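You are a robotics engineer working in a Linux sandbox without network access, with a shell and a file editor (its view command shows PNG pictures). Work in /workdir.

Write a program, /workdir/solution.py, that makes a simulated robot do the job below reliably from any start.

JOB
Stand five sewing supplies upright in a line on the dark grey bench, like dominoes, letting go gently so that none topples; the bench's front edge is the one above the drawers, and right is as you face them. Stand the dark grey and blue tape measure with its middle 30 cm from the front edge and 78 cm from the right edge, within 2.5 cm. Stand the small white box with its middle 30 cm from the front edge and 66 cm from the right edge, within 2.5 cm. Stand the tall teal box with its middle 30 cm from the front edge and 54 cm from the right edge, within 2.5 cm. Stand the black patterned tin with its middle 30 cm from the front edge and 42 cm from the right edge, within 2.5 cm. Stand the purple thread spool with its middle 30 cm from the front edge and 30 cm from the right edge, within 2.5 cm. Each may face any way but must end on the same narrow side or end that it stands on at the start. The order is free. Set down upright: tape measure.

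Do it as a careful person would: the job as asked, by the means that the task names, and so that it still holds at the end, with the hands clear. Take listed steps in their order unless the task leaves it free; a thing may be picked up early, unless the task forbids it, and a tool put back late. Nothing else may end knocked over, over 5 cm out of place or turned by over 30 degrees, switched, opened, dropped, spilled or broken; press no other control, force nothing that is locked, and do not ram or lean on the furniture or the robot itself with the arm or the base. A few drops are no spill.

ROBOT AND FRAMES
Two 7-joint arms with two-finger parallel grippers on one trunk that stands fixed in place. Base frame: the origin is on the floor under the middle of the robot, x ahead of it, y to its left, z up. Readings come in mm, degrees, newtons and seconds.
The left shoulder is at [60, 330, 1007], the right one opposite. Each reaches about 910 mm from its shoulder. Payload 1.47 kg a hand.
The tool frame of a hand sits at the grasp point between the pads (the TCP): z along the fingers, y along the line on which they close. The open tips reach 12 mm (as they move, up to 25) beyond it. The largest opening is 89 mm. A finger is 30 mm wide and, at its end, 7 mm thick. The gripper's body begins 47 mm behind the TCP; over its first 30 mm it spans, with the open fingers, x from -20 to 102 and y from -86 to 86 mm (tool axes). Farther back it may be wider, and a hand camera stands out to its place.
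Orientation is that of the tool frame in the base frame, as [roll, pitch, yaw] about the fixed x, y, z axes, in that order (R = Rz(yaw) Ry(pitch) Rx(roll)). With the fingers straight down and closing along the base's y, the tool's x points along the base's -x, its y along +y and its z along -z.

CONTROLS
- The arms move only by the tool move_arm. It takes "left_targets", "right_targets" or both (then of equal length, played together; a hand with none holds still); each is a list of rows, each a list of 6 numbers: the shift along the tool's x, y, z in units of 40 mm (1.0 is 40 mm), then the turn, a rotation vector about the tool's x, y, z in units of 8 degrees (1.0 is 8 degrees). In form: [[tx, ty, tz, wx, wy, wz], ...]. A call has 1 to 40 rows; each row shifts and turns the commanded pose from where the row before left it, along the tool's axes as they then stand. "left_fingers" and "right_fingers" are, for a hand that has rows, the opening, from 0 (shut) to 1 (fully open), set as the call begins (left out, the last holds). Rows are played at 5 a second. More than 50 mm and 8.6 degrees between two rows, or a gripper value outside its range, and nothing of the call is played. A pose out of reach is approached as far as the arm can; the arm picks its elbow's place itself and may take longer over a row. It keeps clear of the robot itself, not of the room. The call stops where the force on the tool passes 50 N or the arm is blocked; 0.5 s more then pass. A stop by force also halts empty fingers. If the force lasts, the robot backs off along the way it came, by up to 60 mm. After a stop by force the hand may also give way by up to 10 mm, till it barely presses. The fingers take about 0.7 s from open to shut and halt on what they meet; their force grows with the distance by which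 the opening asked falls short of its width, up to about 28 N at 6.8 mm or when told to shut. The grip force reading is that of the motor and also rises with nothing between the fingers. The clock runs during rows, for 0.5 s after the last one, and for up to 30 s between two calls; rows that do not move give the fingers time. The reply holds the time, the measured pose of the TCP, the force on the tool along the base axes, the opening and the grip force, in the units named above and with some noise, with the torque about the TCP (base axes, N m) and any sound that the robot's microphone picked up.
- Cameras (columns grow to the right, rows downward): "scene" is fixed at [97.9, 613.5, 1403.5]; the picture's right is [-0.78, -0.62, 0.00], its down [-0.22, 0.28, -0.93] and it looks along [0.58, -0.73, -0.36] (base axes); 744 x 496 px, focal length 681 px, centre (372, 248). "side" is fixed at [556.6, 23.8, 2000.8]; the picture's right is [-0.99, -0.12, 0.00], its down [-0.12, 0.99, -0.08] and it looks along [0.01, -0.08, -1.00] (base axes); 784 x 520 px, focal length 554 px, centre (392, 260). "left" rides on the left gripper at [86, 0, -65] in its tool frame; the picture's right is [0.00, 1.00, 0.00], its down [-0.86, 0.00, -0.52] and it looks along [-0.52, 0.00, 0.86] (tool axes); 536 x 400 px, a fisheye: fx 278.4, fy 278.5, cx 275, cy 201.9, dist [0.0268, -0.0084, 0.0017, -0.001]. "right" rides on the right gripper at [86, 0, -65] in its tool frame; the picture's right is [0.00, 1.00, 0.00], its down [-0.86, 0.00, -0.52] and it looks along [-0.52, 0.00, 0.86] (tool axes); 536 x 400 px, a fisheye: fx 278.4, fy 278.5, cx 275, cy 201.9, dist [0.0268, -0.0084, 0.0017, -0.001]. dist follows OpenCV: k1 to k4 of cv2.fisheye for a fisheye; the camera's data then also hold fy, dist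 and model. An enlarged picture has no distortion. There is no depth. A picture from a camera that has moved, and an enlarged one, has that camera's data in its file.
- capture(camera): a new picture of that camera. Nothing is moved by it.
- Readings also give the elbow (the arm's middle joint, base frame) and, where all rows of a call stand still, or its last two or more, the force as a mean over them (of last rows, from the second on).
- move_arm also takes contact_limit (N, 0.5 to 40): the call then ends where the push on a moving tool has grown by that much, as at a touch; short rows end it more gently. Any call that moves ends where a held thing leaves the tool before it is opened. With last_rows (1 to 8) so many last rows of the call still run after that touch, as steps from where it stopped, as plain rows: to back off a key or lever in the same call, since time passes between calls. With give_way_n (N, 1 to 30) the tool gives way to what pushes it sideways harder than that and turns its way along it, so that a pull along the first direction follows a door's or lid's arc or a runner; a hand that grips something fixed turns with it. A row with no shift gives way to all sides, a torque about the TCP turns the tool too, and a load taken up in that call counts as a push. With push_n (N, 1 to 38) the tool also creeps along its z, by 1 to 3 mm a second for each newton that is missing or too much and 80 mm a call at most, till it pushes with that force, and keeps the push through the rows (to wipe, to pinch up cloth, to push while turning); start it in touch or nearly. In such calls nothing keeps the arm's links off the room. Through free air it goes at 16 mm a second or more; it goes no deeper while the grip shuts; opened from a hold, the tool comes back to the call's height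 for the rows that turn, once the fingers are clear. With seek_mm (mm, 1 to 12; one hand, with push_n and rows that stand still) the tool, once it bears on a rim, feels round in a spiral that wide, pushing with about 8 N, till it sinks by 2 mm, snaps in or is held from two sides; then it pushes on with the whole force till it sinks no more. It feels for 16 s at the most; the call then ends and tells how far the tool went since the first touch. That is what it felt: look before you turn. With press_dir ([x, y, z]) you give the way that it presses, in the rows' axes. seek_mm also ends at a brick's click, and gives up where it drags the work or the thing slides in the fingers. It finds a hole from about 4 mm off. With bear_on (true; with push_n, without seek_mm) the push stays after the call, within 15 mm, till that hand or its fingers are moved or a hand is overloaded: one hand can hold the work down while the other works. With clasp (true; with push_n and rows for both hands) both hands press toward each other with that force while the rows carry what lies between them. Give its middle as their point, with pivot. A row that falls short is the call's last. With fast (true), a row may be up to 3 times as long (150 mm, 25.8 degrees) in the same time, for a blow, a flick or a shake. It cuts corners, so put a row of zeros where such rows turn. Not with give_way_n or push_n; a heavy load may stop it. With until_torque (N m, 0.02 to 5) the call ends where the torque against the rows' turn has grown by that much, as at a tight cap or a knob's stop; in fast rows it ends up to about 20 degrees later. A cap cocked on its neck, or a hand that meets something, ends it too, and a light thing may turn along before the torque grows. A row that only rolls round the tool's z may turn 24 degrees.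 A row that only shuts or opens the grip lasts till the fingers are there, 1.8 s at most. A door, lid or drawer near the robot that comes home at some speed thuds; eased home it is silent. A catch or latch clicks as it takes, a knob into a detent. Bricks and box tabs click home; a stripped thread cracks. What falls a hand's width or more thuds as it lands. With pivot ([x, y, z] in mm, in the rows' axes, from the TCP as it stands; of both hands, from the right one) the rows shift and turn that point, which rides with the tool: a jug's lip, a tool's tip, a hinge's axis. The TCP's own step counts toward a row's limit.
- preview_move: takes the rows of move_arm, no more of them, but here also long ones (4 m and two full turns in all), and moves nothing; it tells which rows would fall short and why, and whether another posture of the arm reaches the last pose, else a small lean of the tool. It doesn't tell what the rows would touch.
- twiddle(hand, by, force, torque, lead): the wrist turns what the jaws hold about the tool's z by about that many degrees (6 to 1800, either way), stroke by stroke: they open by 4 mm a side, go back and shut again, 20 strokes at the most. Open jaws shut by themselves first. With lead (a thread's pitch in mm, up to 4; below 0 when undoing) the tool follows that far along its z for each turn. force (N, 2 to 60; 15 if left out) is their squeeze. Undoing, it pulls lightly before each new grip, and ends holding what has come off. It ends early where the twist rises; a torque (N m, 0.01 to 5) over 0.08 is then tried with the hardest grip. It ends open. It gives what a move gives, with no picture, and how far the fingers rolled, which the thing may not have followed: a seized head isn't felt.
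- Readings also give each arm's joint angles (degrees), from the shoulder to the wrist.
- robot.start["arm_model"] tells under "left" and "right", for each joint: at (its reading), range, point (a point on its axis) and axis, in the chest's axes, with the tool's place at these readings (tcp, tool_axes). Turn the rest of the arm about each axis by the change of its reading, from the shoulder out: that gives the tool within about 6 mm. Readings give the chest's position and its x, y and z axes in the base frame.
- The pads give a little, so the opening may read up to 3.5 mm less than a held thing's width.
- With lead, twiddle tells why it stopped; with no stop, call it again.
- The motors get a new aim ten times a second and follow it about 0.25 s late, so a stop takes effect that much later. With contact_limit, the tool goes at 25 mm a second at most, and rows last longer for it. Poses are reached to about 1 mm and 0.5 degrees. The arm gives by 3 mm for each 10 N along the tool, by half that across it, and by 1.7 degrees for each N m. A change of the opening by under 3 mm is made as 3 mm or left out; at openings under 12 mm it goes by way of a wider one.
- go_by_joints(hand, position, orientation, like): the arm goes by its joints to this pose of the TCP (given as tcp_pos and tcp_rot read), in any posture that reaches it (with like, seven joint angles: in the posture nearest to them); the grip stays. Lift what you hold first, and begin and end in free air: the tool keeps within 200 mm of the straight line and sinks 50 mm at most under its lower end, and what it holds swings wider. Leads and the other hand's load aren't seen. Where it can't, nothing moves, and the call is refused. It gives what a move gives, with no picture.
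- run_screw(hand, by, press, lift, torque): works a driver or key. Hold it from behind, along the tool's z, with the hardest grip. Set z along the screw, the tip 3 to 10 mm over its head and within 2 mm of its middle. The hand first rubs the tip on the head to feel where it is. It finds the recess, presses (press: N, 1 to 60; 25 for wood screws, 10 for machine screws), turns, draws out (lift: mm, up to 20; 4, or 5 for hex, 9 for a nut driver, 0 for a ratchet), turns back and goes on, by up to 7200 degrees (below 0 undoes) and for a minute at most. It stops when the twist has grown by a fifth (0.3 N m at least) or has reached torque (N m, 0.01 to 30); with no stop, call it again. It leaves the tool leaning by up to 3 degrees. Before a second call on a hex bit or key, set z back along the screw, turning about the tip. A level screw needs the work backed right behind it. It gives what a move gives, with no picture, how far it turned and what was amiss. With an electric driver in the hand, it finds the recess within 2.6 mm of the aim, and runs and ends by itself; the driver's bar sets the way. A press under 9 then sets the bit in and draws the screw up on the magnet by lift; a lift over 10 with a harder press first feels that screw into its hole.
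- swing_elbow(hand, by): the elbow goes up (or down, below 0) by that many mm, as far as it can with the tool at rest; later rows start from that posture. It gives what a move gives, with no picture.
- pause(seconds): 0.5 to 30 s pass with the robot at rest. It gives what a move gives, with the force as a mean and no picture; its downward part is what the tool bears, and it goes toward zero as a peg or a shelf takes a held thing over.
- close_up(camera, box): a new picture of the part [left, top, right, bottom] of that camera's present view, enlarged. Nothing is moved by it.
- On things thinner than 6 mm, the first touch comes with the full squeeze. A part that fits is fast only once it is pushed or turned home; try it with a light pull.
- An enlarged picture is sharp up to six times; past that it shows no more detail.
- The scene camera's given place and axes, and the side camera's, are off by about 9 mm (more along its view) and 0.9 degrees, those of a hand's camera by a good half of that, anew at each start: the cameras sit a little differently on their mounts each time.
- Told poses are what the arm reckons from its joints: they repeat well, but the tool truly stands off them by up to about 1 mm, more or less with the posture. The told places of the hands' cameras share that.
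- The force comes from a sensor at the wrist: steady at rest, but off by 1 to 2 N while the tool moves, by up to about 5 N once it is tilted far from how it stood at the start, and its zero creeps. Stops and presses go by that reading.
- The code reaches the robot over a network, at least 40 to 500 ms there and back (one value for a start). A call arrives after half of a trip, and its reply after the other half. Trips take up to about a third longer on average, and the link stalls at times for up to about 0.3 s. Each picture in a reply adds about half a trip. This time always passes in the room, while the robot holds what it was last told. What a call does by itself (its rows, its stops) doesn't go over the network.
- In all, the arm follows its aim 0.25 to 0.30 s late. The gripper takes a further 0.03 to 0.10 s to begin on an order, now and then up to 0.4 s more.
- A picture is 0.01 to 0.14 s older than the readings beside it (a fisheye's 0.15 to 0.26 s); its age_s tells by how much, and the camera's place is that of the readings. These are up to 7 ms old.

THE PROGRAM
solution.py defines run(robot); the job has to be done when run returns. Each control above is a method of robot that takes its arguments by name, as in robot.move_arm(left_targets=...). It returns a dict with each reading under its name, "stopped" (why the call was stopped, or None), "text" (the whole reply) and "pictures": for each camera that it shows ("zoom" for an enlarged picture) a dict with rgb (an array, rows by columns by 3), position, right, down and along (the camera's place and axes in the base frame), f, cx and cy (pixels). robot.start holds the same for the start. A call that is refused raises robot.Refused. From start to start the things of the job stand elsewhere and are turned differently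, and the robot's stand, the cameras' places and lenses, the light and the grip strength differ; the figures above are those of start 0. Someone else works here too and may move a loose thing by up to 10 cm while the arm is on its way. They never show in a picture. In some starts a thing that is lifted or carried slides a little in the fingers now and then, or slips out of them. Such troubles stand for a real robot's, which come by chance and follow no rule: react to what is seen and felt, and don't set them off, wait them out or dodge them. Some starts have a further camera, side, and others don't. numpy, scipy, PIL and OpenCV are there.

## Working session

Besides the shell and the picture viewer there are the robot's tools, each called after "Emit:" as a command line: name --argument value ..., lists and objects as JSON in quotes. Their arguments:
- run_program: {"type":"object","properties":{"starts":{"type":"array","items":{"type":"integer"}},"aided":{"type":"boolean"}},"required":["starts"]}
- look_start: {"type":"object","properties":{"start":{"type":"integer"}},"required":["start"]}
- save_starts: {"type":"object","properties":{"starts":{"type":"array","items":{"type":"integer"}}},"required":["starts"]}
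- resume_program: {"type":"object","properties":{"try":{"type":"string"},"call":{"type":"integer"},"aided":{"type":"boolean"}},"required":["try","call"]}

Start 0 reads:
time: 0.0
left_tcp_pos: [299.3, 116.0, 1272.2]
left_tcp_rot: [179.8, 0.0, 180.0]
left_force: [0.0, 0.0, 0.0]
left_ft_torque: [0.0, 0.0, 0.0]
left_width: 88.7
left_finger_force: 0.1
left_joint angles: [41.4, -16.1, 0.4, 80.9, -0.1, 115.4, -138.3]
left_elbow: [37.0, 350.1, 1302.9]
right_tcp_pos: [358.2, -157.3, 1251.1]
right_tcp_rot: [179.9, 0.0, -179.9]
right_force: [0.0, 0.0, 0.0]
right_ft_torque: [0.0, 0.0, 0.0]
right_width: 88.7
right_finger_force: 0.0
right_joint angles: [65.1, -17.0, -25.1, 83.9, -7.6, 111.4, -141.9]
right_elbow: [63.0, -375.8, 1301.0]
chest position: [0.1, -0.1, 1007.1]
chest axes: [[1.0, 0.0, 0.0], [0.0, 1.0, 0.0], [0.0, 0.0, 1.0]]
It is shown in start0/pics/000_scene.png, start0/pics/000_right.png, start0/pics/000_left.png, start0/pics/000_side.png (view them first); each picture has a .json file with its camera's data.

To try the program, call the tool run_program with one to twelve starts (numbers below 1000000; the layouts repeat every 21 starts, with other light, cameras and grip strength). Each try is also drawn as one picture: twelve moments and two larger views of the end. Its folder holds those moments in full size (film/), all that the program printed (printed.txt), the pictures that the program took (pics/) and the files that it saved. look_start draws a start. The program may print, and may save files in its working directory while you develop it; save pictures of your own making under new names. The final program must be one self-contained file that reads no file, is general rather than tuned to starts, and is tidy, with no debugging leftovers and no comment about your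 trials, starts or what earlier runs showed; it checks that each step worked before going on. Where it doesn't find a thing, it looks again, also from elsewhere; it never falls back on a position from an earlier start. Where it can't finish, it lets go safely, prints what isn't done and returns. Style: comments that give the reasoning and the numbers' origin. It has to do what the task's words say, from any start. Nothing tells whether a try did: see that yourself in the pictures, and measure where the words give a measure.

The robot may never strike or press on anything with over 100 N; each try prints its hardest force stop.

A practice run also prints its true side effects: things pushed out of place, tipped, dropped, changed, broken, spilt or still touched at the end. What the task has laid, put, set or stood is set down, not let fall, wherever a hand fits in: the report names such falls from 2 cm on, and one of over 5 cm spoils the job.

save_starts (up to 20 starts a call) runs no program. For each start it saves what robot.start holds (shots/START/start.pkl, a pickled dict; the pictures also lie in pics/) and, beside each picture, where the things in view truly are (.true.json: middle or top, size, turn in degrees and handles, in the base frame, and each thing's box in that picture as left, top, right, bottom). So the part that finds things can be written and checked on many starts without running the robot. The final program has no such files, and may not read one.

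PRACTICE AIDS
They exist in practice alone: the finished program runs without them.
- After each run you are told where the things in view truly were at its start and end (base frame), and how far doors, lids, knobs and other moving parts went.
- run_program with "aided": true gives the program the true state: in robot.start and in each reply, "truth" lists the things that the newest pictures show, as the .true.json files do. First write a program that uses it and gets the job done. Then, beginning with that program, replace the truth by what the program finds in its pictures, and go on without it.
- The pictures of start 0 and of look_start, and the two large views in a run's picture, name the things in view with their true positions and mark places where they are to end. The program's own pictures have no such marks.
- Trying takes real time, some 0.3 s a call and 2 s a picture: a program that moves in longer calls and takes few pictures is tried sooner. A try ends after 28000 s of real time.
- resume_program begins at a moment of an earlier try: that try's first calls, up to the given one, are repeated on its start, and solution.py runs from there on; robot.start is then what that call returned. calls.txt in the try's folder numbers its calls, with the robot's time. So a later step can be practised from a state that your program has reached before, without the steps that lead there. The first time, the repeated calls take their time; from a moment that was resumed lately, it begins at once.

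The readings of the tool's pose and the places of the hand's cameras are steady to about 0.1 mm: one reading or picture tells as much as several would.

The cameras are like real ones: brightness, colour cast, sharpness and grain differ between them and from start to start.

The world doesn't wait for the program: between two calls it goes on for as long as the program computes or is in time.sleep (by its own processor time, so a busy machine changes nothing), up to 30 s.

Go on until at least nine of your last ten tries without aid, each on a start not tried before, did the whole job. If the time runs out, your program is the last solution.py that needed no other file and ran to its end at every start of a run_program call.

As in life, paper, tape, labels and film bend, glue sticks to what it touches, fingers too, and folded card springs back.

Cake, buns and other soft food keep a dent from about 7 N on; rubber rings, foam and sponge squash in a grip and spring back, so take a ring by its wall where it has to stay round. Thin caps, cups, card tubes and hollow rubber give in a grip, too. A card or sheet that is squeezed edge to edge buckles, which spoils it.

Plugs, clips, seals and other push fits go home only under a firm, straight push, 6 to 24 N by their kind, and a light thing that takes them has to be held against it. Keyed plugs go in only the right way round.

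```bash
cd /workdir; ls -laR . | head -50; for f in start0/pics/*.json; do echo $f; cat $f; echo; done; nproc; free -g; python3 -c "import cv2, scipy, numpy, PIL; print(cv2.__version__, scipy.__version__, numpy.__version__, PIL.__version__)"; python3 --version; pip list 2>/dev/null
```

```text
.:
total 16
drwxr-xr-x  4 agent agent 4096 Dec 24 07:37 .
drwxr-xr-x 22 root  root  4096 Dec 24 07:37 ..
drwxr-xr-x  2 agent agent 4096 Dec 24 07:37 pics
drwxr-xr-x  3 agent agent 4096 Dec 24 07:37 start0

./pics:
total 8
drwxr-xr-x 2 agent agent 4096 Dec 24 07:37 .
drwxr-xr-x 4 agent agent 4096 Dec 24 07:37 ..

./start0:
total 12
drwxr-xr-x 3 agent agent 4096 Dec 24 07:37 .
drwxr-xr-x 4 agent agent 4096 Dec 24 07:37 ..
drwxr-xr-x 2 agent agent 4096 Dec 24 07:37 pics

./start0/pics:
total 1628
drwxr-xr-x 2 agent agent   4096 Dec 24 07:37 .
drwxr-xr-x 3 agent agent   4096 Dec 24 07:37 ..
-rw-r--r-- 1 agent agent    266 Jan  1  1970 000_left.json
-rw-r--r-- 1 agent agent 262754 Jan  1  1970 000_left.png
-rw-r--r-- 1 agent agent    269 Jan  1  1970 000_right.json
-rw-r--r-- 1 agent agent 303631 Jan  1  1970 000_right.png
-rw-r--r-- 1 agent agent    195 Jan  1  1970 000_scene.json
-rw-r--r-- 1 agent agent 540129 Jan  1  1970 000_scene.png
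-rw-r--r-- 1 agent agent    195 Jan  1  1970 000_side.json
-rw-r--r-- 1 agent agent 525144 Jan  1  1970 000_side.png
start0/pics/000_left.json
{"position": [213.3, 115.4, 1336.7], "right": [0.0007, 1.0, 0.0031], "down": [0.8565, -0.0023, 0.516], "along": [0.516, 0.0023, -0.8565], "f": 278.4, "cx": 275.0, "cy": 201.9, "fy": 278.5, "dist": [0.0268, -0.0084, 0.0017, -0.001], "model": "fisheye", "age_s": 0.17}
start0/pics/000_right.json
{"position": [271.0, -157.1, 1315.2], "right": [-0.0008, 1.0, 0.0008], "down": [0.8557, 0.0004, 0.5174], "along": [0.5174, 0.0011, -0.8557], "f": 278.4, "cx": 275.0, "cy": 201.9, "fy": 278.5, "dist": [0.0268, -0.0084, 0.0017, -0.001], "model": "fisheye", "age_s": 0.19}
start0/pics/000_scene.json
{"position": [97.9, 613.5, 1403.5], "right": [-0.782, -0.6233, 0.0], "down": [-0.2221, 0.2786, -0.9344], "along": [0.5824, -0.7307, -0.3563], "f": 681.4, "cx": 372.0, "cy": 248.0, "age_s": 0.102}
start0/pics/000_side.json
{"position": [556.6, 23.8, 2000.8], "right": [-0.9923, -0.1242, 0.0], "down": [-0.1238, 0.9893, -0.0777], "along": [0.0097, -0.0771, -0.997], "f": 554.5, "cx": 392.0, "cy": 260.0, "age_s": 0.104}
2
               total        used        free      shared  buff/cache   available
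Mem:               3           0           3           0           0           3
Swap:              0           0           0
4.12.0 1.16.1 2.3.5 12.3.0
Python 3.13.15
```

View /workdir/start0/pics/000_scene.png

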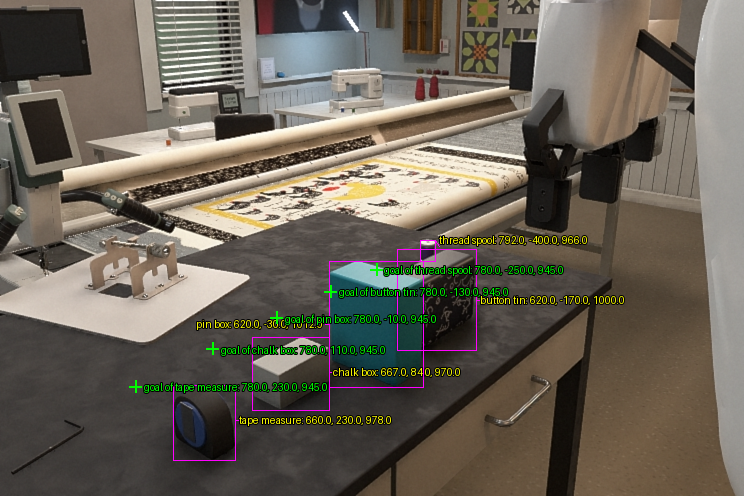

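View /workdir/start0/pics/000_right.png

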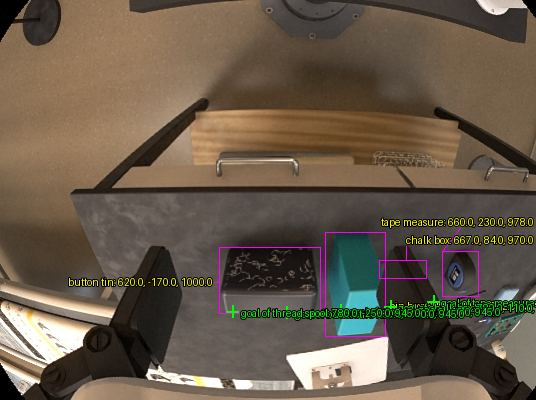

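View /workdir/start0/pics/000_left.png

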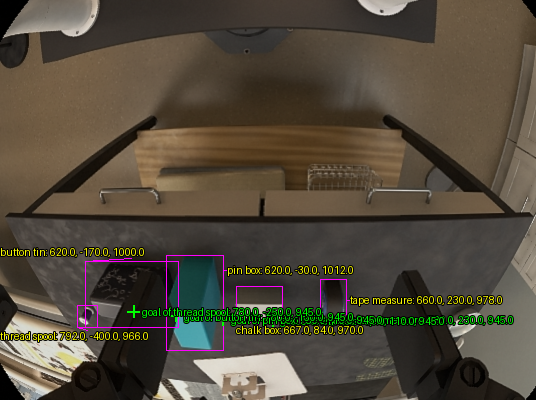

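View /workdir/start0/pics/000_side.png

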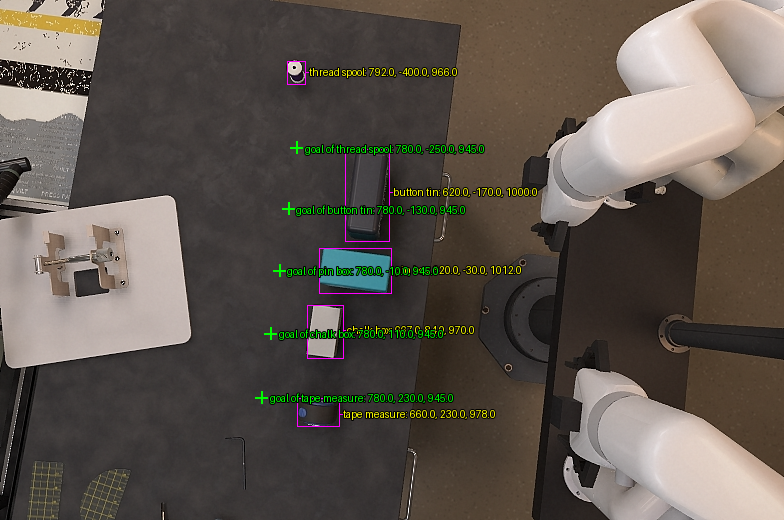

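Emit:
save_starts --starts '[0,1,2,3,4,5,6,7,8,9,10,11,12,13,14,15,16,17,18,19]'

```text
shots/0: start.pkl, pics/000_scene.true.json, pics/000_right.true.json, pics/000_left.true.json, pics/000_side.true.json
shots/1: start.pkl, pics/000_scene.true.json, pics/000_right.true.json, pics/000_left.true.json, pics/000_side.true.json
shots/2: start.pkl, pics/000_scene.true.json, pics/000_right.true.json, pics/000_left.true.json, pics/000_side.true.json
shots/3: start.pkl, pics/000_scene.true.json, pics/000_right.true.json, pics/000_left.true.json, pics/000_side.true.json
shots/4: start.pkl, pics/000_scene.true.json, pics/000_right.true.json, pics/000_left.true.json, pics/000_side.true.json
shots/5: start.pkl, pics/000_scene.true.json, pics/000_right.true.json, pics/000_left.true.json, pics/000_side.true.json
shots/6: start.pkl, pics/000_scene.true.json, pics/000_right.true.json, pics/000_left.true.json, pics/000_side.true.json
shots/7: start.pkl, pics/000_scene.true.json, pics/000_right.true.json, pics/000_left.true.json, pics/000_side.true.json
shots/8: start.pkl, pics/000_scene.true.json, pics/000_right.true.json, pics/000_left.true.json, pics/000_side.true.json
shots/9: start.pkl, pics/000_scene.true.json, pics/000_right.true.json, pics/000_left.true.json, pics/000_side.true.json
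shots/10: start.pkl, pics/000_scene.true.json, pics/000_right.true.json, pics/000_left.true.json, pics/000_side.true.json
shots/11: start.pkl, pics/000_scene.true.json, pics/000_right.true.json, pics/000_left.true.json, pics/000_side.true.json
shots/12: start.pkl, pics/000_scene.true.json, pics/000_right.true.json, pics/000_left.true.json, pics/000_side.true.json
shots/13: start.pkl, pics/000_scene.true.json, pics/000_right.true.json, pics/000_left.true.json, pics/000_side.true.json
shots/14: start.pkl, pics/000_scene.true.json, pics/000_right.true.json, pics/000_left.true.json, pics/000_side.true.json
shots/15: start.pkl, pics/000_scene.true.json, pics/000_right.true.json, pics/000_left.true.json, pics/000_side.true.json
shots/16: start.pkl, pics/000_scene.true.json, pics/000_right.true.json, pics/000_left.true.json, pics/000_side.true.json
shots/17: start.pkl, pics/000_scene.true.json, pics/000_right.true.json, pics/000_left.true.json, pics/000_side.true.json
shots/18: start.pkl, pics/000_scene.true.json, pics/000_right.true.json, pics/000_left.true.json, pics/000_side.true.json
shots/19: start.pkl, pics/000_scene.true.json, pics/000_right.true.json, pics/000_left.true.json, pics/000_side.true.json
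```

```bash
cd /workdir; ls shots shots/0 shots/0/pics shots/1/pics; cat shots/0/pics/000_side.true.json; echo; python3 -c "
import pickle
d=pickle.load(open('shots/0/start.pkl','rb'))
for k,v in d.items():
    if k=='pictures':
        for c,p in v.items():
            print(c,{kk:(vv.shape if hasattr(vv,'shape') and kk=='rgb' else vv) for kk,vv in p.items()})
    else: print(k,':',v)
"
```

```text
shots:
0
1
10
11
12
13
14
15
16
17
18
19
2
3
4
5
6
7
8
9

shots/0:
pics
start.pkl

shots/0/pics:
000_left.json
000_left.png
000_left.true.json
000_right.json
000_right.png
000_right.true.json
000_scene.json
000_scene.png
000_scene.true.json
000_side.json
000_side.png
000_side.true.json

shots/1/pics:
000_left.json
000_left.png
000_left.true.json
000_right.json
000_right.png
000_right.true.json
000_scene.json
000_scene.png
000_scene.true.json
000_side.json
000_side.png
000_side.true.json
{"time_s": 0.0, "things": [{"name": "tape measure", "centre": [660.0, 230.0, 978.0], "size": [72.0, 32.0, 67.0], "yaw": 0.0, "tilt": 1, "foot_top_z": [945.0, 1012.0], "box": [297, 398, 339, 426]}, {"name": "bench top", "top": [960.0, 90.0, 945.0], "size": [1200.0, 430.0], "yaw": -90.0}, {"name": "chalk box", "centre": [667.0, 84.0, 970.0], "size": [50.0, 90.0, 50.0], "yaw": 0.0, "tilt": 0, "foot_top_z": [945.0, 995.0], "box": [307, 305, 343, 358]}, {"name": "pin box", "centre": [620.0, -30.0, 1012.0], "size": [60.0, 115.0, 135.0], "yaw": -90.0, "tilt": 0, "foot_top_z": [945.0, 1080.0], "box": [319, 248, 391, 293]}, {"name": "button tin", "centre": [620.0, -170.0, 1000.0], "size": [150.0, 60.0, 110.0], "yaw": -90.0, "tilt": 0, "foot_top_z": [945.0, 1055.0], "box": [345, 149, 389, 241]}, {"name": "thread spool", "centre": [792.0, -400.0, 966.0], "size": [28.0, 28.0, 43.0], "yaw": -108.0, "tilt":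 0, "foot_top_z": [945.0, 988.0], "box": [287, 61, 305, 84]}]}
stopped : None
text : time: 0.0
left_tcp_pos: [299.3, 116.0, 1272.2]
left_tcp_rot: [179.8, 0.0, 180.0]
left_force: [0.0, 0.0, 0.0]
left_ft_torque: [0.0, 0.0, 0.0]
left_width: 88.7
left_finger_force: 0.1
left_joint angles: [41.4, -16.1, 0.4, 80.9, -0.1, 115.4, -138.3]
left_elbow: [37.0, 350.1, 1302.9]
right_tcp_pos: [358.2, -157.3, 1251.1]
right_tcp_rot: [179.9, 0.0, -179.9]
right_force: [0.0, 0.0, 0.0]
right_ft_torque: [0.0, 0.0, 0.0]
right_width: 88.7
right_finger_force: 0.0
right_joint angles: [65.1, -17.0, -25.1, 83.9, -7.6, 111.4, -141.9]
right_elbow: [63.0, -375.8, 1301.0]
chest position: [0.1, -0.1, 1007.1]
chest axes: [[1.0, 0.0, 0.0], [0.0, 1.0, 0.0], [0.0, 0.0, 1.0]]
time : 0.0
left_tcp_pos : [299.3, 116.0, 1272.2]
left_tcp_rot : [179.8, 0.0, 180.0]
left_force : [0.0, 0.0, 0.0]
left_ft_torque : [0.0, 0.0, 0.0]
left_width : 88.7
left_finger_force : 0.1
left_joint angles : [41.4, -16.1, 0.4, 80.9, -0.1, 115.4, -138.3]
left_elbow : [37.0, 350.1, 1302.9]
right_tcp_pos : [358.2, -157.3, 1251.1]
right_tcp_rot : [179.9, 0.0, -179.9]
right_force : [0.0, 0.0, 0.0]
right_ft_torque : [0.0, 0.0, 0.0]
right_width : 88.7
right_finger_force : 0.0
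right_joint angles : [65.1, -17.0, -25.1, 83.9, -7.6, 111.4, -141.9]
right_elbow : [63.0, -375.8, 1301.0]
chest position : [0.1, -0.1, 1007.1]
chest axes : [[1.0, 0.0, 0.0], [0.0, 1.0, 0.0], [0.0, 0.0, 1.0]]
scene {'position': array([  97.9,  613.5, 1403.5]), 'right': array([-0.782 , -0.6233,  0.    ]), 'down': array([-0.2221,  0.2786, -0.9344]), 'along': array([ 0.5824, -0.7307, -0.3563]), 'f': 681.4, 'cx': 372.0, 'cy': 248.0, 'age_s': 0.102, 'rgb': (496, 744, 3)}
right {'position': array([ 271. , -157.1, 1315.2]), 'right': array([-8.e-04,  1.e+00,  8.e-04]), 'down': array([8.557e-01, 4.000e-04, 5.174e-01]), 'along': array([ 0.5174,  0.0011, -0.8557]), 'f': 278.4, 'cx': 275.0, 'cy': 201.9, 'fy': 278.5, 'dist': array([ 0.0268, -0.0084,  0.0017, -0.001 ]), 'model': 'fisheye', 'age_s': 0.19, 'rgb': (400, 536, 3)}
left {'position': array([ 213.3,  115.4, 1336.7]), 'right': array([7.0e-04, 1.0e+00, 3.1e-03]), 'down': array([ 0.8565, -0.0023,  0.516 ]), 'along': array([ 0.516 ,  0.0023, -0.8565]), 'f': 278.4, 'cx': 275.0, 'cy': 201.9, 'fy': 278.5, 'dist': array([ 0.0268, -0.0084,  0.0017, -0.001 ]), 'model': 'fisheye', 'age_s': 0.17, 'rgb': (400, 536, 3)}
side {'position': array([ 556.6,   23.8, 2000.8]), 'right': array([-0.9923, -0.1242,  0.    ]), 'down': array([-0.1238,  0.9893, -0.0777]), 'along': array([ 0.0097, -0.0771, -0.997 ]), 'f': 554.5, 'cx': 392.0, 'cy': 260.0, 'age_s': 0.104, 'rgb': (520, 784, 3)}
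arm_model : {'left': {'at': [41.42, -16.12, 0.38, 80.85, -0.05, 115.42, -138.27], 'range': [[-175.0, 175.0], [-116.0, 118.0], [-175.0, 175.0], [-3.0, 181.0], [-175.0, 175.0], [-95.0, 178.0], [-175.0, 175.0]], 'point': [[60.0, 330.0, 0.0], [60.0, 330.0, 0.0], [-1.0, 383.8, 281.5], [36.6, 350.2, 296.1], [242.6, 165.5, 512.3], [242.6, 165.5, 512.3], [299.3, 115.3, 415.1]], 'axis': [[0.0, 0.0, -1.0], [0.6615, 0.7499, 0.0], [0.2082, -0.1836, -0.9607], [0.6663, 0.7457, 0.0018], [-0.6738, 0.6031, -0.4268], [0.666, 0.7459, 0.0027], [0.0002, -0.0038, 1.0]], 'slides': [False, False, False, False, False, False, False], 'tcp': [299.3, 115.9, 265.3], 'tool_axes': [[-1.0, 0.0006, 0.0002], [0.0006, 1.0, 0.0038], [-0.0002, 0.0038, -1.0]]}, 'right': {'at': [65.13, -17.03, -25.11, 83.86, -7.62, 111.37, -141.87], 'range': [[-175.0, 175.0], [-116.0, 118.0], [-175.0, 175.0], [-3.0, 181.0], [-175.0, 175.0], [-95.0, 178.0], [-175.0, 175.0]], 'point': [[60.0, -330.0, 0.0], [60.0, -330.0, 0.0], [23.9, -407.8, 280.2], [63.2, -376.0, 294.1], [298.2, -204.5, 490.9], [298.2, -204.5, 490.9], [358.0, -157.3, 394.0]], 'axis': [[0.0, 0.0, 1.0], [-0.9073, 0.4205, 0.0], [-0.1231, -0.2657, 0.9562], [-0.6509, 0.749, 0.1243], [0.7317, 0.5751, 0.3659], [-0.6182, 0.786, 0.0008], [0.0008, 0.0016, -1.0]], 'slides': [False, False, False, False, False, False, False], 'tcp': [358.1, -157.1, 244.2], 'tool_axes': [[-1.0, -0.001, -0.0008], [-0.001, 1.0, 0.0016], [0.0008, 0.0016, -1.0]]}}
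```

Emit:
save_starts --starts '[20,21,22,23,24,25,26,27,28,29,30,31,32,33,34,35,36,37,38,39]'

```text
shots/20: start.pkl, pics/000_scene.true.json, pics/000_right.true.json, pics/000_left.true.json, pics/000_side.true.json
shots/21: start.pkl, pics/000_scene.true.json, pics/000_right.true.json, pics/000_left.true.json, pics/000_side.true.json
shots/22: start.pkl, pics/000_scene.true.json, pics/000_right.true.json, pics/000_left.true.json, pics/000_side.true.json
shots/23: start.pkl, pics/000_scene.true.json, pics/000_right.true.json, pics/000_left.true.json, pics/000_side.true.json
shots/24: start.pkl, pics/000_scene.true.json, pics/000_right.true.json, pics/000_left.true.json, pics/000_side.true.json
shots/25: start.pkl, pics/000_scene.true.json, pics/000_right.true.json, pics/000_left.true.json, pics/000_side.true.json
shots/26: start.pkl, pics/000_scene.true.json, pics/000_right.true.json, pics/000_left.true.json, pics/000_side.true.json
shots/27: start.pkl, pics/000_scene.true.json, pics/000_right.true.json, pics/000_left.true.json, pics/000_side.true.json
shots/28: start.pkl, pics/000_scene.true.json, pics/000_right.true.json, pics/000_left.true.json, pics/000_side.true.json
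shots/29: start.pkl, pics/000_scene.true.json, pics/000_right.true.json, pics/000_left.true.json, pics/000_side.true.json
shots/30: start.pkl, pics/000_scene.true.json, pics/000_right.true.json, pics/000_left.true.json, pics/000_side.true.json
shots/31: start.pkl, pics/000_scene.true.json, pics/000_right.true.json, pics/000_left.true.json, pics/000_side.true.json
shots/32: start.pkl, pics/000_scene.true.json, pics/000_right.true.json, pics/000_left.true.json, pics/000_side.true.json
shots/33: start.pkl, pics/000_scene.true.json, pics/000_right.true.json, pics/000_left.true.json, pics/000_side.true.json
shots/34: start.pkl, pics/000_scene.true.json, pics/000_right.true.json, pics/000_left.true.json, pics/000_side.true.json
shots/35: start.pkl, pics/000_scene.true.json, pics/000_right.true.json, pics/000_left.true.json, pics/000_side.true.json
shots/36: start.pkl, pics/000_scene.true.json, pics/000_right.true.json, pics/000_left.true.json, pics/000_side.true.json
shots/37: start.pkl, pics/000_scene.true.json, pics/000_right.true.json, pics/000_left.true.json, pics/000_side.true.json
shots/38: start.pkl, pics/000_scene.true.json, pics/000_right.true.json, pics/000_left.true.json, pics/000_side.true.json
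shots/39: start.pkl, pics/000_scene.true.json, pics/000_right.true.json, pics/000_left.true.json, pics/000_side.true.json
```

```bash
cd /workdir; cat > summ.py <<'E'
import json,glob,pickle,sys,os
for s in range(40):
    if not os.path.exists(f'shots/{s}'): continue
    d=pickle.load(open(f'shots/{s}/start.pkl','rb'))
    T={}
    for f in glob.glob(f'shots/{s}/pics/*.true.json'):
        for t in json.load(open(f))['things']: T[t['name']]=t
    print(s,list(d['pictures']),'L',d['left_tcp_pos'],'R',d['right_tcp_pos'],'chest',d['chest position'], 'scene',d['pictures']['scene']['position'])
    b=T.get('bench top'); print('    bench',b)
    if s<21 or s==21:
      for n in sorted(T):
        if n!='bench top': t=T[n]; print('    ',n,t.get('centre'),t.get('size'),t.get('yaw'),t.get('tilt'))
E
python3 summ.py
```

```text
0 ['scene', 'right', 'left', 'side'] L [299.3, 116.0, 1272.2] R [358.2, -157.3, 1251.1] chest [0.1, -0.1, 1007.1] scene [  97.9  613.5 1403.5]
    bench {'name': 'bench top', 'top': [960.0, 90.0, 945.0], 'size': [1200.0, 430.0], 'yaw': -90.0}
     button tin [620.0, -170.0, 1000.0] [150.0, 60.0, 110.0] -90.0 0
     chalk box [667.0, 84.0, 970.0] [50.0, 90.0, 50.0] 0.0 0
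     pin box [620.0, -30.0, 1012.0] [60.0, 115.0, 135.0] -90.0 0
     tape measure [660.0, 230.0, 978.0] [72.0, 32.0, 67.0] 0.0 1
     thread spool [792.0, -400.0, 966.0] [28.0, 28.0, 43.0] -108.0 0
1 ['scene', 'right', 'left', 'side'] L [270.5, 534.8, 1237.4] R [353.9, -167.3, 1240.6] chest [0.0, 0.1, 1007.0] scene [1278.4  719.7 1377.7]
    bench {'name': 'bench top', 'top': [1010.0, 140.0, 945.0], 'size': [1200.0, 430.0], 'yaw': -90.0}
     button tin [670.0, -120.0, 1000.0] [150.0, 60.0, 110.0] -90.0 0
     chalk box [727.0, 154.0, 970.0] [50.0, 90.0, 50.0] 0.0 0
     pin box [690.0, 46.0, 1012.0] [60.0, 115.0, 135.0] -90.0 0
     tape measure [710.0, 280.0, 978.0] [72.0, 32.0, 67.0] 0.0 1
     thread spool [828.0, -397.0, 966.0] [28.0, 28.0, 43.0] -94.0 0
2 ['scene', 'right', 'left', 'side'] L [363.6, 591.6, 1196.2] R [354.3, -168.7, 1210.6] chest [0.1, 0.1, 1007.0] scene [1411.7 -473.2 1334.8]
    bench {'name': 'bench top', 'top': [1010.0, 90.0, 945.0], 'size': [1200.0, 430.0], 'yaw': -90.0}
     button tin [670.0, -170.0, 1000.0] [150.0, 60.0, 110.0] -90.0 0
     chalk box [689.0, 126.0, 970.0] [50.0, 90.0, 50.0] 0.0 0
     pin box [658.0, -18.0, 1012.0] [60.0, 115.0, 135.0] -90.0 0
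     tape measure [710.0, 230.0, 978.0] [72.0, 32.0, 67.0] 0.0 1
     thread spool [796.0, -408.0, 966.0] [28.0, 28.0, 43.0] -36.0 0
3 ['scene', 'right', 'left', 'side'] L [266.0, 539.2, 1256.6] R [357.3, -161.1, 1222.0] chest [-0.1, -0.0, 1007.2] scene [1308.4 -271.3 1501.8]
    bench {'name': 'bench top', 'top': [910.0, 140.0, 945.0], 'size': [1200.0, 430.0], 'yaw': -90.0}
     button tin [570.0, -120.0, 1000.0] [150.0, 60.0, 110.0] -90.0 0
     chalk box [625.0, 132.0, 970.0] [50.0, 90.0, 50.0] 0.0 0
     pin box [583.0, 26.0, 1012.0] [60.0, 115.0, 135.0] -90.0 0
     tape measure [610.0, 280.0, 978.0] [72.0, 32.0, 67.0] 0.0 1
     thread spool [810.0, -234.0, 966.0] [28.0, 28.0, 43.0] 151.0 0
4 ['scene', 'right', 'left', 'side'] L [308.1, 644.3, 1206.8] R [386.0, -65.4, 1219.1] chest [0.1, 0.0, 1007.0] scene [1343.9  238.  1481.1]
    bench {'name': 'bench top', 'top': [910.0, 190.0, 945.0], 'size': [1200.0, 430.0], 'yaw': -90.0}
     button tin [570.0, -70.0, 1000.0] [150.0, 60.0, 110.0] -90.0 0
     chalk box [592.0, 206.0, 970.0] [50.0, 90.0, 50.0] 0.0 0
     pin box [533.0, 87.0, 1012.0] [60.0, 115.0, 135.0] -90.0 0
     right bench drawer [625.0, -94.0, 847.0] None None None
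     tape measure [610.0, 330.0, 978.0] [72.0, 32.0, 67.0] 0.0 1
     thread spool [496.0, -8.0, 966.0] [28.0, 28.0, 43.0] -91.0 0
5 ['scene', 'right', 'left', 'side'] L [319.0, 635.7, 1203.7] R [374.4, -113.9, 1223.0] chest [-0.2, -0.1, 1007.2] scene [ 722.1 -620.7 1350.9]
    bench {'name': 'bench top', 'top': [910.0, 190.0, 945.0], 'size': [1200.0, 430.0], 'yaw': -90.0}
     button tin [570.0, -70.0, 1000.0] [150.0, 60.0, 110.0] -90.0 0
     chalk box [618.0, 159.0, 970.0] [50.0, 90.0, 50.0] 0.0 0
     pin box [567.0, 48.0, 1012.0] [60.0, 115.0, 135.0] -90.0 0
     tape measure [610.0, 330.0, 978.0] [72.0, 32.0, 67.0] 0.0 1
     thread spool [491.0, -146.0, 966.0] [28.0, 28.0, 43.0] -40.0 0
6 ['scene', 'right', 'left', 'side'] L [365.3, 141.1, 1223.2] R [364.6, -143.3, 1247.7] chest [-0.1, 0.1, 1006.7] scene [1260.9 -428.1 1418.5]
    bench {'name': 'bench top', 'top': [960.0, 140.0, 945.0], 'size': [1200.0, 430.0], 'yaw': -90.0}
     button tin [620.0, -120.0, 1000.0] [150.0, 60.0, 110.0] -90.0 0
     chalk box [674.0, 150.0, 970.0] [50.0, 90.0, 50.0] 0.0 0
     pin box [634.0, 46.0, 1012.0] [60.0, 115.0, 135.0] -90.0 0
     tape measure [660.0, 280.0, 978.0] [72.0, 32.0, 67.0] 0.0 1
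     thread spool [733.0, -353.0, 966.0] [28.0, 28.0, 43.0] 47.0 0
7 ['scene', 'right', 'left', 'side'] L [372.4, 121.2, 1242.0] R [349.6, -176.6, 1249.2] chest [0.0, -0.1, 1007.0] scene [ 818.7  655.6 1362.2]
    bench {'name': 'bench top', 'top': [910.0, 90.0, 945.0], 'size': [1200.0, 430.0], 'yaw': -90.0}
     button tin [570.0, -170.0, 1000.0] [150.0, 60.0, 110.0] -90.0 0
     chalk box [594.0, 152.0, 970.0] [50.0, 90.0, 50.0] 0.0 0
     pin box [544.0, -9.0, 1012.0] [60.0, 115.0, 135.0] -90.0 0
     tape measure [610.0, 230.0, 978.0] [72.0, 32.0, 67.0] 0.0 1
     thread spool [575.0, -510.0, 966.0] [28.0, 28.0, 43.0] -157.0 0
8 ['scene', 'right', 'left', 'side'] L [346.2, 183.0, 1216.3] R [309.5, -82.9, 1271.1] chest [0.0, -0.0, 1007.1] scene [ 321.7 1082.3 1477.5]
    bench {'name': 'bench top', 'top': [910.0, 140.0, 945.0], 'size': [1200.0, 430.0], 'yaw': -90.0}
     button tin [570.0, -120.0, 1000.0] [150.0, 60.0, 110.0] -90.0 0
     chalk box [593.0, 161.0, 970.0] [50.0, 90.0, 50.0] 0.0 0
     pin box [575.0, 72.0, 1012.0] [60.0, 115.0, 135.0] -90.0 0
     tape measure [610.0, 280.0, 978.0] [72.0, 32.0, 67.0] 0.0 1
     thread spool [518.0, -328.0, 966.0] [28.0, 28.0, 43.0] -21.0 0
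9 ['scene', 'right', 'left', 'side'] L [392.1, -1.3, 1178.4] R [264.2, -289.2, 1266.0] chest [-0.1, -0.1, 1007.0] scene [  529.7 -1070.6  1428.8]
    bench {'name': 'bench top', 'top': [813.0, -544.0, 945.0], 'size': [1200.0, 430.0], 'yaw': -135.0}
     button tin [389.0, -488.0, 1000.0] [150.0, 60.0, 110.0] -135.0 0
     chalk box [622.0, -297.0, 970.0] [50.0, 90.0, 50.0] -45.0 0
     pin box [518.0, -350.0, 1012.0] [60.0, 115.0, 135.0] -135.0 0
     tape measure [700.0, -233.0, 978.0] [72.0, 32.0, 67.0] -45.0 1
     thread spool [262.0, -507.0, 966.0] [28.0, 28.0, 43.0] -1.0 0
10 ['scene', 'right', 'left', 'side'] L [349.5, 174.9, 1240.9] R [362.3, -148.4, 1184.4] chest [0.1, 0.0, 1006.9] scene [ 109.6  679.6 1272.6]
    bench {'name': 'bench top', 'top': [910.0, 140.0, 945.0], 'size': [1200.0, 430.0], 'yaw': -90.0}
     button tin [570.0, -120.0, 1000.0] [150.0, 60.0, 110.0] -90.0 0
     chalk box [599.0, 190.0, 970.0] [50.0, 90.0, 50.0] 0.0 0
     pin box [553.0, 88.0, 1012.0] [60.0, 115.0, 135.0] -90.0 0
     right bench drawer [625.0, -144.0, 847.0] None None None
     tape measure [610.0, 280.0, 978.0] [72.0, 32.0, 67.0] 0.0 1
     thread spool [657.0, -442.0, 966.0] [28.0, 28.0, 43.0] -55.0 0
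11 ['scene', 'right', 'left', 'side'] L [349.2, 608.1, 1183.3] R [355.7, -163.3, 1197.5] chest [-0.0, 0.1, 1007.0] scene [1036.8 -776.7 1469.5]
    bench {'name': 'bench top', 'top': [960.0, 140.0, 945.0], 'size': [1200.0, 430.0], 'yaw': -90.0}
     button tin [620.0, -120.0, 1000.0] [150.0, 60.0, 110.0] -90.0 0
     chalk box [638.0, 162.0, 970.0] [50.0, 90.0, 50.0] 0.0 0
     pin box [604.0, 52.0, 1012.0] [60.0, 115.0, 135.0] -90.0 0
     tape measure [660.0, 280.0, 978.0] [72.0, 32.0, 67.0] 0.0 1
     thread spool [542.0, -461.0, 966.0] [28.0, 28.0, 43.0] 169.0 0
12 ['scene', 'right', 'left', 'side'] L [344.8, 611.8, 1190.8] R [352.3, -170.6, 1177.8] chest [0.0, 0.1, 1006.9] scene [ 917.7 -665.1 1493.5]
    bench {'name': 'bench top', 'top': [910.0, 140.0, 945.0], 'size': [1200.0, 430.0], 'yaw': -90.0}
     button tin [570.0, -120.0, 1000.0] [150.0, 60.0, 110.0] -90.0 0
     chalk box [589.0, 116.0, 970.0] [50.0, 90.0, 50.0] 0.0 0
     pin box [565.0, -1.0, 1012.0] [60.0, 115.0, 135.0] -90.0 0
     right bench drawer [625.0, -144.0, 847.0] None None None
     tape measure [610.0, 280.0, 978.0] [72.0, 32.0, 67.0] 0.0 1
     thread spool [816.0, -266.0, 966.0] [28.0, 28.0, 43.0] 41.0 0
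13 ['scene', 'right', 'left', 'side'] L [327.5, 628.4, 1211.9] R [360.5, -152.6, 1241.9] chest [-0.2, 0.0, 1007.0] scene [1197.5 -668.1 1308.3]
    bench {'name': 'bench top', 'top': [1010.0, 190.0, 945.0], 'size': [1200.0, 430.0], 'yaw': -90.0}
     button tin [670.0, -70.0, 1000.0] [150.0, 60.0, 110.0] -90.0 0
     chalk box [718.0, 236.0, 970.0] [50.0, 90.0, 50.0] 0.0 0
     pin box [689.0, 116.0, 1012.0] [60.0, 115.0, 135.0] -90.0 0
     tape measure [710.0, 330.0, 978.0] [72.0, 32.0, 67.0] 0.0 1
     thread spool [558.0, -378.0, 966.0] [28.0, 28.0, 43.0] -33.0 0
14 ['scene', 'right', 'left', 'side'] L [302.8, 104.1, 1266.6] R [340.4, -193.7, 1264.1] chest [-0.2, -0.1, 1006.9] scene [ 204.5  679.1 1375.8]
    bench {'name': 'bench top', 'top': [910.0, 90.0, 945.0], 'size': [1200.0, 430.0], 'yaw': -90.0}
     button tin [570.0, -170.0, 1000.0] [150.0, 60.0, 110.0] -90.0 0
     chalk box [610.0, 110.0, 970.0] [50.0, 90.0, 50.0] 0.0 0
     pin box [593.0, -7.0, 1012.0] [60.0, 115.0, 135.0] -90.0 0
     tape measure [610.0, 230.0, 978.0] [72.0, 32.0, 67.0] 0.0 1
     thread spool [752.0, -349.0, 966.0] [28.0, 28.0, 43.0] -123.0 0
15 ['scene', 'right', 'left', 'side'] L [350.2, 174.3, 1270.0] R [362.2, -149.3, 1175.5] chest [-0.0, -0.0, 1007.0] scene [1327.  -272.5 1455.2]
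    bench {'name': 'bench top', 'top': [960.0, 190.0, 945.0], 'size': [1200.0, 430.0], 'yaw': -90.0}
     button tin [620.0, -70.0, 1000.0] [150.0, 60.0, 110.0] -90.0 0
     chalk box [671.0, 178.0, 970.0] [50.0, 90.0, 50.0] 0.0 0
     pin box [651.0, 71.0, 1012.0] [60.0, 115.0, 135.0] -90.0 0
     tape measure [660.0, 330.0, 978.0] [72.0, 32.0, 67.0] 0.0 1
     thread spool [777.0, -313.0, 966.0] [28.0, 28.0, 43.0] 43.0 0
16 ['scene', 'right', 'left', 'side'] L [318.9, -33.5, 1150.3] R [253.0, -387.7, 1242.2] chest [-0.0, -0.1, 1007.2] scene [ 545.3  434.1 1335.1]
    bench {'name': 'bench top', 'top': [778.0, -580.0, 945.0], 'size': [1200.0, 430.0], 'yaw': -135.0}
     button tin [354.0, -523.0, 1000.0] [150.0, 60.0, 110.0] -135.0 0
     chalk box [601.0, -313.0, 970.0] [50.0, 90.0, 50.0] -45.0 0
     pin box [477.0, -379.0, 1012.0] [60.0, 115.0, 135.0] -135.0 0
     tape measure [664.0, -269.0, 978.0] [72.0, 32.0, 67.0] -45.0 1
     thread spool [197.0, -560.0, 966.0] [28.0, 28.0, 43.0] -161.0 0
17 ['scene', 'right', 'left', 'side'] L [314.5, 638.9, 1190.8] R [308.1, -86.9, 1250.2] chest [0.0, -0.2, 1007.0] scene [ 233.8 -572.8 1439.4]
    bench {'name': 'bench top', 'top': [960.0, 190.0, 945.0], 'size': [1200.0, 430.0], 'yaw': -90.0}
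     button tin [620.0, -70.0, 1000.0] [150.0, 60.0, 110.0] -90.0 0
     chalk box [629.0, 209.0, 970.0] [50.0, 90.0, 50.0] 0.0 0
     pin box [607.0, 49.0, 1012.0] [60.0, 115.0, 135.0] -90.0 0
     tape measure [660.0, 330.0, 978.0] [72.0, 32.0, 67.0] 0.0 1
     thread spool [544.0, -48.0, 966.0] [28.0, 28.0, 43.0] -171.0 0
18 ['scene', 'right', 'left', 'side'] L [347.0, 180.3, 1257.8] R [357.4, -160.1, 1238.8] chest [0.2, 0.1, 1007.0] scene [1300.9  243.9 1452.8]
    bench {'name': 'bench top', 'top': [960.0, 140.0, 945.0], 'size': [1200.0, 430.0], 'yaw': -90.0}
     button tin [620.0, -120.0, 1000.0] [150.0, 60.0, 110.0] -90.0 0
     chalk box [664.0, 134.0, 970.0] [50.0, 90.0, 50.0] 0.0 0
     pin box [645.0, 34.0, 1012.0] [60.0, 115.0, 135.0] -90.0 0
     tape measure [660.0, 280.0, 978.0] [72.0, 32.0, 67.0] 0.0 1
     thread spool [704.0, -406.0, 966.0] [28.0, 28.0, 43.0] 114.0 0
19 ['scene', 'right', 'left', 'side'] L [344.6, 612.2, 1188.1] R [365.3, -142.0, 1191.5] chest [0.2, 0.0, 1007.0] scene [1276.3 -327.8 1465.4]
    bench {'name': 'bench top', 'top': [910.0, 140.0, 945.0], 'size': [1200.0, 430.0], 'yaw': -90.0}
     button tin [570.0, -120.0, 1000.0] [150.0, 60.0, 110.0] -90.0 0
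     chalk box [607.0, 135.0, 970.0] [50.0, 90.0, 50.0] 0.0 0
     pin box [570.0, 20.0, 1012.0] [60.0, 115.0, 135.0] -90.0 0
     right bench drawer [625.0, -144.0, 847.0] None None None
     tape measure [610.0, 280.0, 978.0] [72.0, 32.0, 67.0] 0.0 1
     thread spool [460.0, -313.0, 966.0] [28.0, 28.0, 43.0] 48.0 0
20 ['scene', 'right', 'left', 'side'] L [367.0, 137.0, 1237.2] R [340.8, -192.4, 1267.0] chest [0.1, -0.0, 1007.0] scene [1292.2   84.6 1455. ]
    bench {'name': 'bench top', 'top': [910.0, 90.0, 945.0], 'size': [1200.0, 430.0], 'yaw': -90.0}
     button tin [570.0, -170.0, 1000.0] [150.0, 60.0, 110.0] -90.0 0
     chalk box [629.0, 96.0, 970.0] [50.0, 90.0, 50.0] 0.0 0
     pin box [605.0, -50.0, 1012.0] [60.0, 115.0, 135.0] -90.0 0
     tape measure [610.0, 230.0, 978.0] [72.0, 32.0, 67.0] 0.0 1
     thread spool [714.0, -397.0, 966.0] [28.0, 28.0, 43.0] 100.0 0
21 ['scene', 'right', 'left', 'side'] L [357.9, 158.2, 1238.4] R [338.5, -197.4, 1187.8] chest [-0.2, 0.0, 1006.8] scene [1066.1 -727.2 1444.6]
    bench {'name': 'bench top', 'top': [960.0, 90.0, 945.0], 'size': [1200.0, 430.0], 'yaw': -90.0}
     button tin [620.0, -170.0, 1000.0] [150.0, 60.0, 110.0] -90.0 0
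     chalk box [667.0, 84.0, 970.0] [50.0, 90.0, 50.0] 0.0 0
     pin box [620.0, -30.0, 1012.0] [60.0, 115.0, 135.0] -90.0 0
     tape measure [660.0, 230.0, 978.0] [72.0, 32.0, 67.0] 0.0 1
     thread spool [792.0, -400.0, 966.0] [28.0, 28.0, 43.0] -108.0 0
22 ['scene', 'right', 'left', 'side'] L [347.1, 609.0, 1195.3] R [370.3, -125.9, 1199.1] chest [-0.0, -0.0, 1007.2] scene [1460.9 -294.  1504.3]
    bench {'name': 'bench top', 'top': [1010.0, 140.0, 945.0], 'size': [1200.0, 430.0], 'yaw': -90.0}
23 ['scene', 'right', 'left', 'side'] L [363.5, 591.5, 1198.1] R [338.1, -197.9, 1217.2] chest [-0.2, -0.1, 1007.0] scene [1371.6 -423.4 1520.7]
    bench {'name': 'bench top', 'top': [1010.0, 90.0, 945.0], 'size': [1200.0, 430.0], 'yaw': -90.0}
24 ['scene', 'right', 'left', 'side'] L [353.5, 169.1, 1248.5] R [351.7, -172.7, 1252.7] chest [-0.0, 0.1, 1007.1] scene [ 943.   729.5 1381.1]
    bench {'name': 'bench top', 'top': [910.0, 140.0, 945.0], 'size': [1200.0, 430.0], 'yaw': -90.0}
25 ['scene', 'right', 'left', 'side'] L [335.6, 202.1, 1216.9] R [375.5, -110.9, 1208.1] chest [-0.2, -0.2, 1007.1] scene [1267.9  250.7 1288.4]
    bench {'name': 'bench top', 'top': [910.0, 190.0, 945.0], 'size': [1200.0, 430.0], 'yaw': -90.0}
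26 ['scene', 'right', 'left', 'side'] L [329.7, 210.6, 1244.7] R [382.9, -82.8, 1215.5] chest [-0.1, -0.0, 1007.0] scene [1140.9 -325.1 1380.6]
    bench {'name': 'bench top', 'top': [910.0, 190.0, 945.0], 'size': [1200.0, 430.0], 'yaw': -90.0}
27 ['scene', 'right', 'left', 'side'] L [281.3, 153.4, 1280.5] R [368.7, -132.3, 1193.2] chest [-0.0, -0.1, 1006.9] scene [1276.8  312.9 1381.5]
    bench {'name': 'bench top', 'top': [960.0, 140.0, 945.0], 'size': [1200.0, 430.0], 'yaw': -90.0}
28 ['scene', 'right', 'left', 'side'] L [359.3, 157.5, 1211.3] R [341.5, -191.2, 1256.7] chest [0.1, 0.0, 1006.9] scene [ 921.1 -902.  1316.2]
    bench {'name': 'bench top', 'top': [910.0, 90.0, 945.0], 'size': [1200.0, 430.0], 'yaw': -90.0}
29 ['scene', 'right', 'left', 'side'] L [295.6, 125.0, 1262.9] R [373.9, -115.7, 1207.8] chest [0.2, -0.1, 1006.9] scene [ 240.7  731.8 1341. ]
    bench {'name': 'bench top', 'top': [910.0, 140.0, 945.0], 'size': [1200.0, 430.0], 'yaw': -90.0}
30 ['scene', 'right', 'left', 'side'] L [319.0, -30.0, 1151.2] R [343.0, -369.5, 1196.2] chest [-0.2, -0.1, 1006.9] scene [ 885.4  341.3 1327.2]
    bench {'name': 'bench top', 'top': [813.0, -544.0, 945.0], 'size': [1200.0, 430.0], 'yaw': -135.0}
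31 ['scene', 'right', 'left', 'side'] L [348.1, 179.4, 1211.3] R [376.7, -105.9, 1221.8] chest [0.1, 0.1, 1007.0] scene [ 654.5  736.6 1406.2]
    bench {'name': 'bench top', 'top': [910.0, 140.0, 945.0], 'size': [1200.0, 430.0], 'yaw': -90.0}
32 ['scene', 'right', 'left', 'side'] L [359.1, 155.9, 1247.6] R [357.2, -160.2, 1196.3] chest [-0.1, -0.0, 1007.0] scene [ 133.5  629.6 1396.9]
    bench {'name': 'bench top', 'top': [960.0, 140.0, 945.0], 'size': [1200.0, 430.0], 'yaw': -90.0}
33 ['scene', 'right', 'left', 'side'] L [343.1, 189.0, 1221.0] R [302.7, -104.3, 1258.0] chest [-0.0, 0.0, 1007.1] scene [1201.7 -903.3 1608.1]
    bench {'name': 'bench top', 'top': [910.0, 140.0, 945.0], 'size': [1200.0, 430.0], 'yaw': -90.0}
34 ['scene', 'right', 'left', 'side'] L [327.4, 627.8, 1177.1] R [372.5, -122.1, 1244.1] chest [0.1, -0.1, 1007.0] scene [1022.1  964.6 1451. ]
    bench {'name': 'bench top', 'top': [1010.0, 190.0, 945.0], 'size': [1200.0, 430.0], 'yaw': -90.0}
35 ['scene', 'right', 'left', 'side'] L [371.4, 125.0, 1242.1] R [337.8, -198.2, 1241.0] chest [0.1, 0.0, 1007.1] scene [1288.3 -317.7 1436.1]
    bench {'name': 'bench top', 'top': [910.0, 90.0, 945.0], 'size': [1200.0, 430.0], 'yaw': -90.0}
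36 ['scene', 'right', 'left', 'side'] L [357.2, 160.7, 1257.0] R [363.1, -146.4, 1209.0] chest [-0.0, -0.0, 1006.9] scene [1322.9 -271.6 1468.1]
    bench {'name': 'bench top', 'top': [960.0, 190.0, 945.0], 'size': [1200.0, 430.0], 'yaw': -90.0}
37 ['scene', 'right', 'left', 'side'] L [462.7, -8.0, 1226.8] R [298.9, -353.4, 1257.9] chest [-0.0, 0.1, 1007.0] scene [ 974.9  188.5 1321.4]
    bench {'name': 'bench top', 'top': [778.0, -580.0, 945.0], 'size': [1200.0, 430.0], 'yaw': -135.0}
38 ['scene', 'right', 'left', 'side'] L [315.6, 639.0, 1221.0] R [366.1, -139.2, 1223.6] chest [0.0, 0.0, 1007.1] scene [ 839.1 -944.7 1518.4]
    bench {'name': 'bench top', 'top': [960.0, 190.0, 945.0], 'size': [1200.0, 430.0], 'yaw': -90.0}
39 ['scene', 'right', 'left', 'side'] L [360.5, 151.6, 1214.7] R [369.2, -129.9, 1233.4] chest [-0.1, -0.1, 1006.9] scene [1410.9 -167.1 1272.7]
    bench {'name': 'bench top', 'top': [960.0, 140.0, 945.0], 'size': [1200.0, 430.0], 'yaw': -90.0}
```

```bash
cd /workdir; mkdir -p viz; cat > mont.py <<'E'
import cv2,sys,numpy as np
def mont(files,out,cols,scale=1.0,labels=None):
    ims=[cv2.imread(f) if isinstance(f,str) else f for f in files]
    ims=[cv2.resize(i,None,fx=scale,fy=scale,interpolation=cv2.INTER_AREA if scale<1 else cv2.INTER_CUBIC) for i in ims]
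    h=max(i.shape[0] for i in ims); w=max(i.shape[1] for i in ims)
    rows=(len(ims)+cols-1)//cols
    M=np.zeros((rows*h,cols*w,3),np.uint8)
    for k,i in enumerate(ims):
        r,c=divmod(k,cols); M[r*h:r*h+i.shape[0],c*w:c*w+i.shape[1]]=i
        if labels: cv2.putText(M,str(labels[k]),(c*w+4,r*h+16),0,0.55,(0,255,255),2)
    cv2.imwrite(out,M)
E
python3 -c "
from mont import mont
S=list(range(12))
mont([f'shots/{s}/pics/000_scene.png' for s in S],'viz/a.png',3,0.75,S)
S=[1,3,4,5,7,9,16,17,19,30,37,13]
mont([f'shots/{s}/pics/000_side.png' for s in S],'viz/b.png',3,0.75,S)
"
```

```text
(no output)
```

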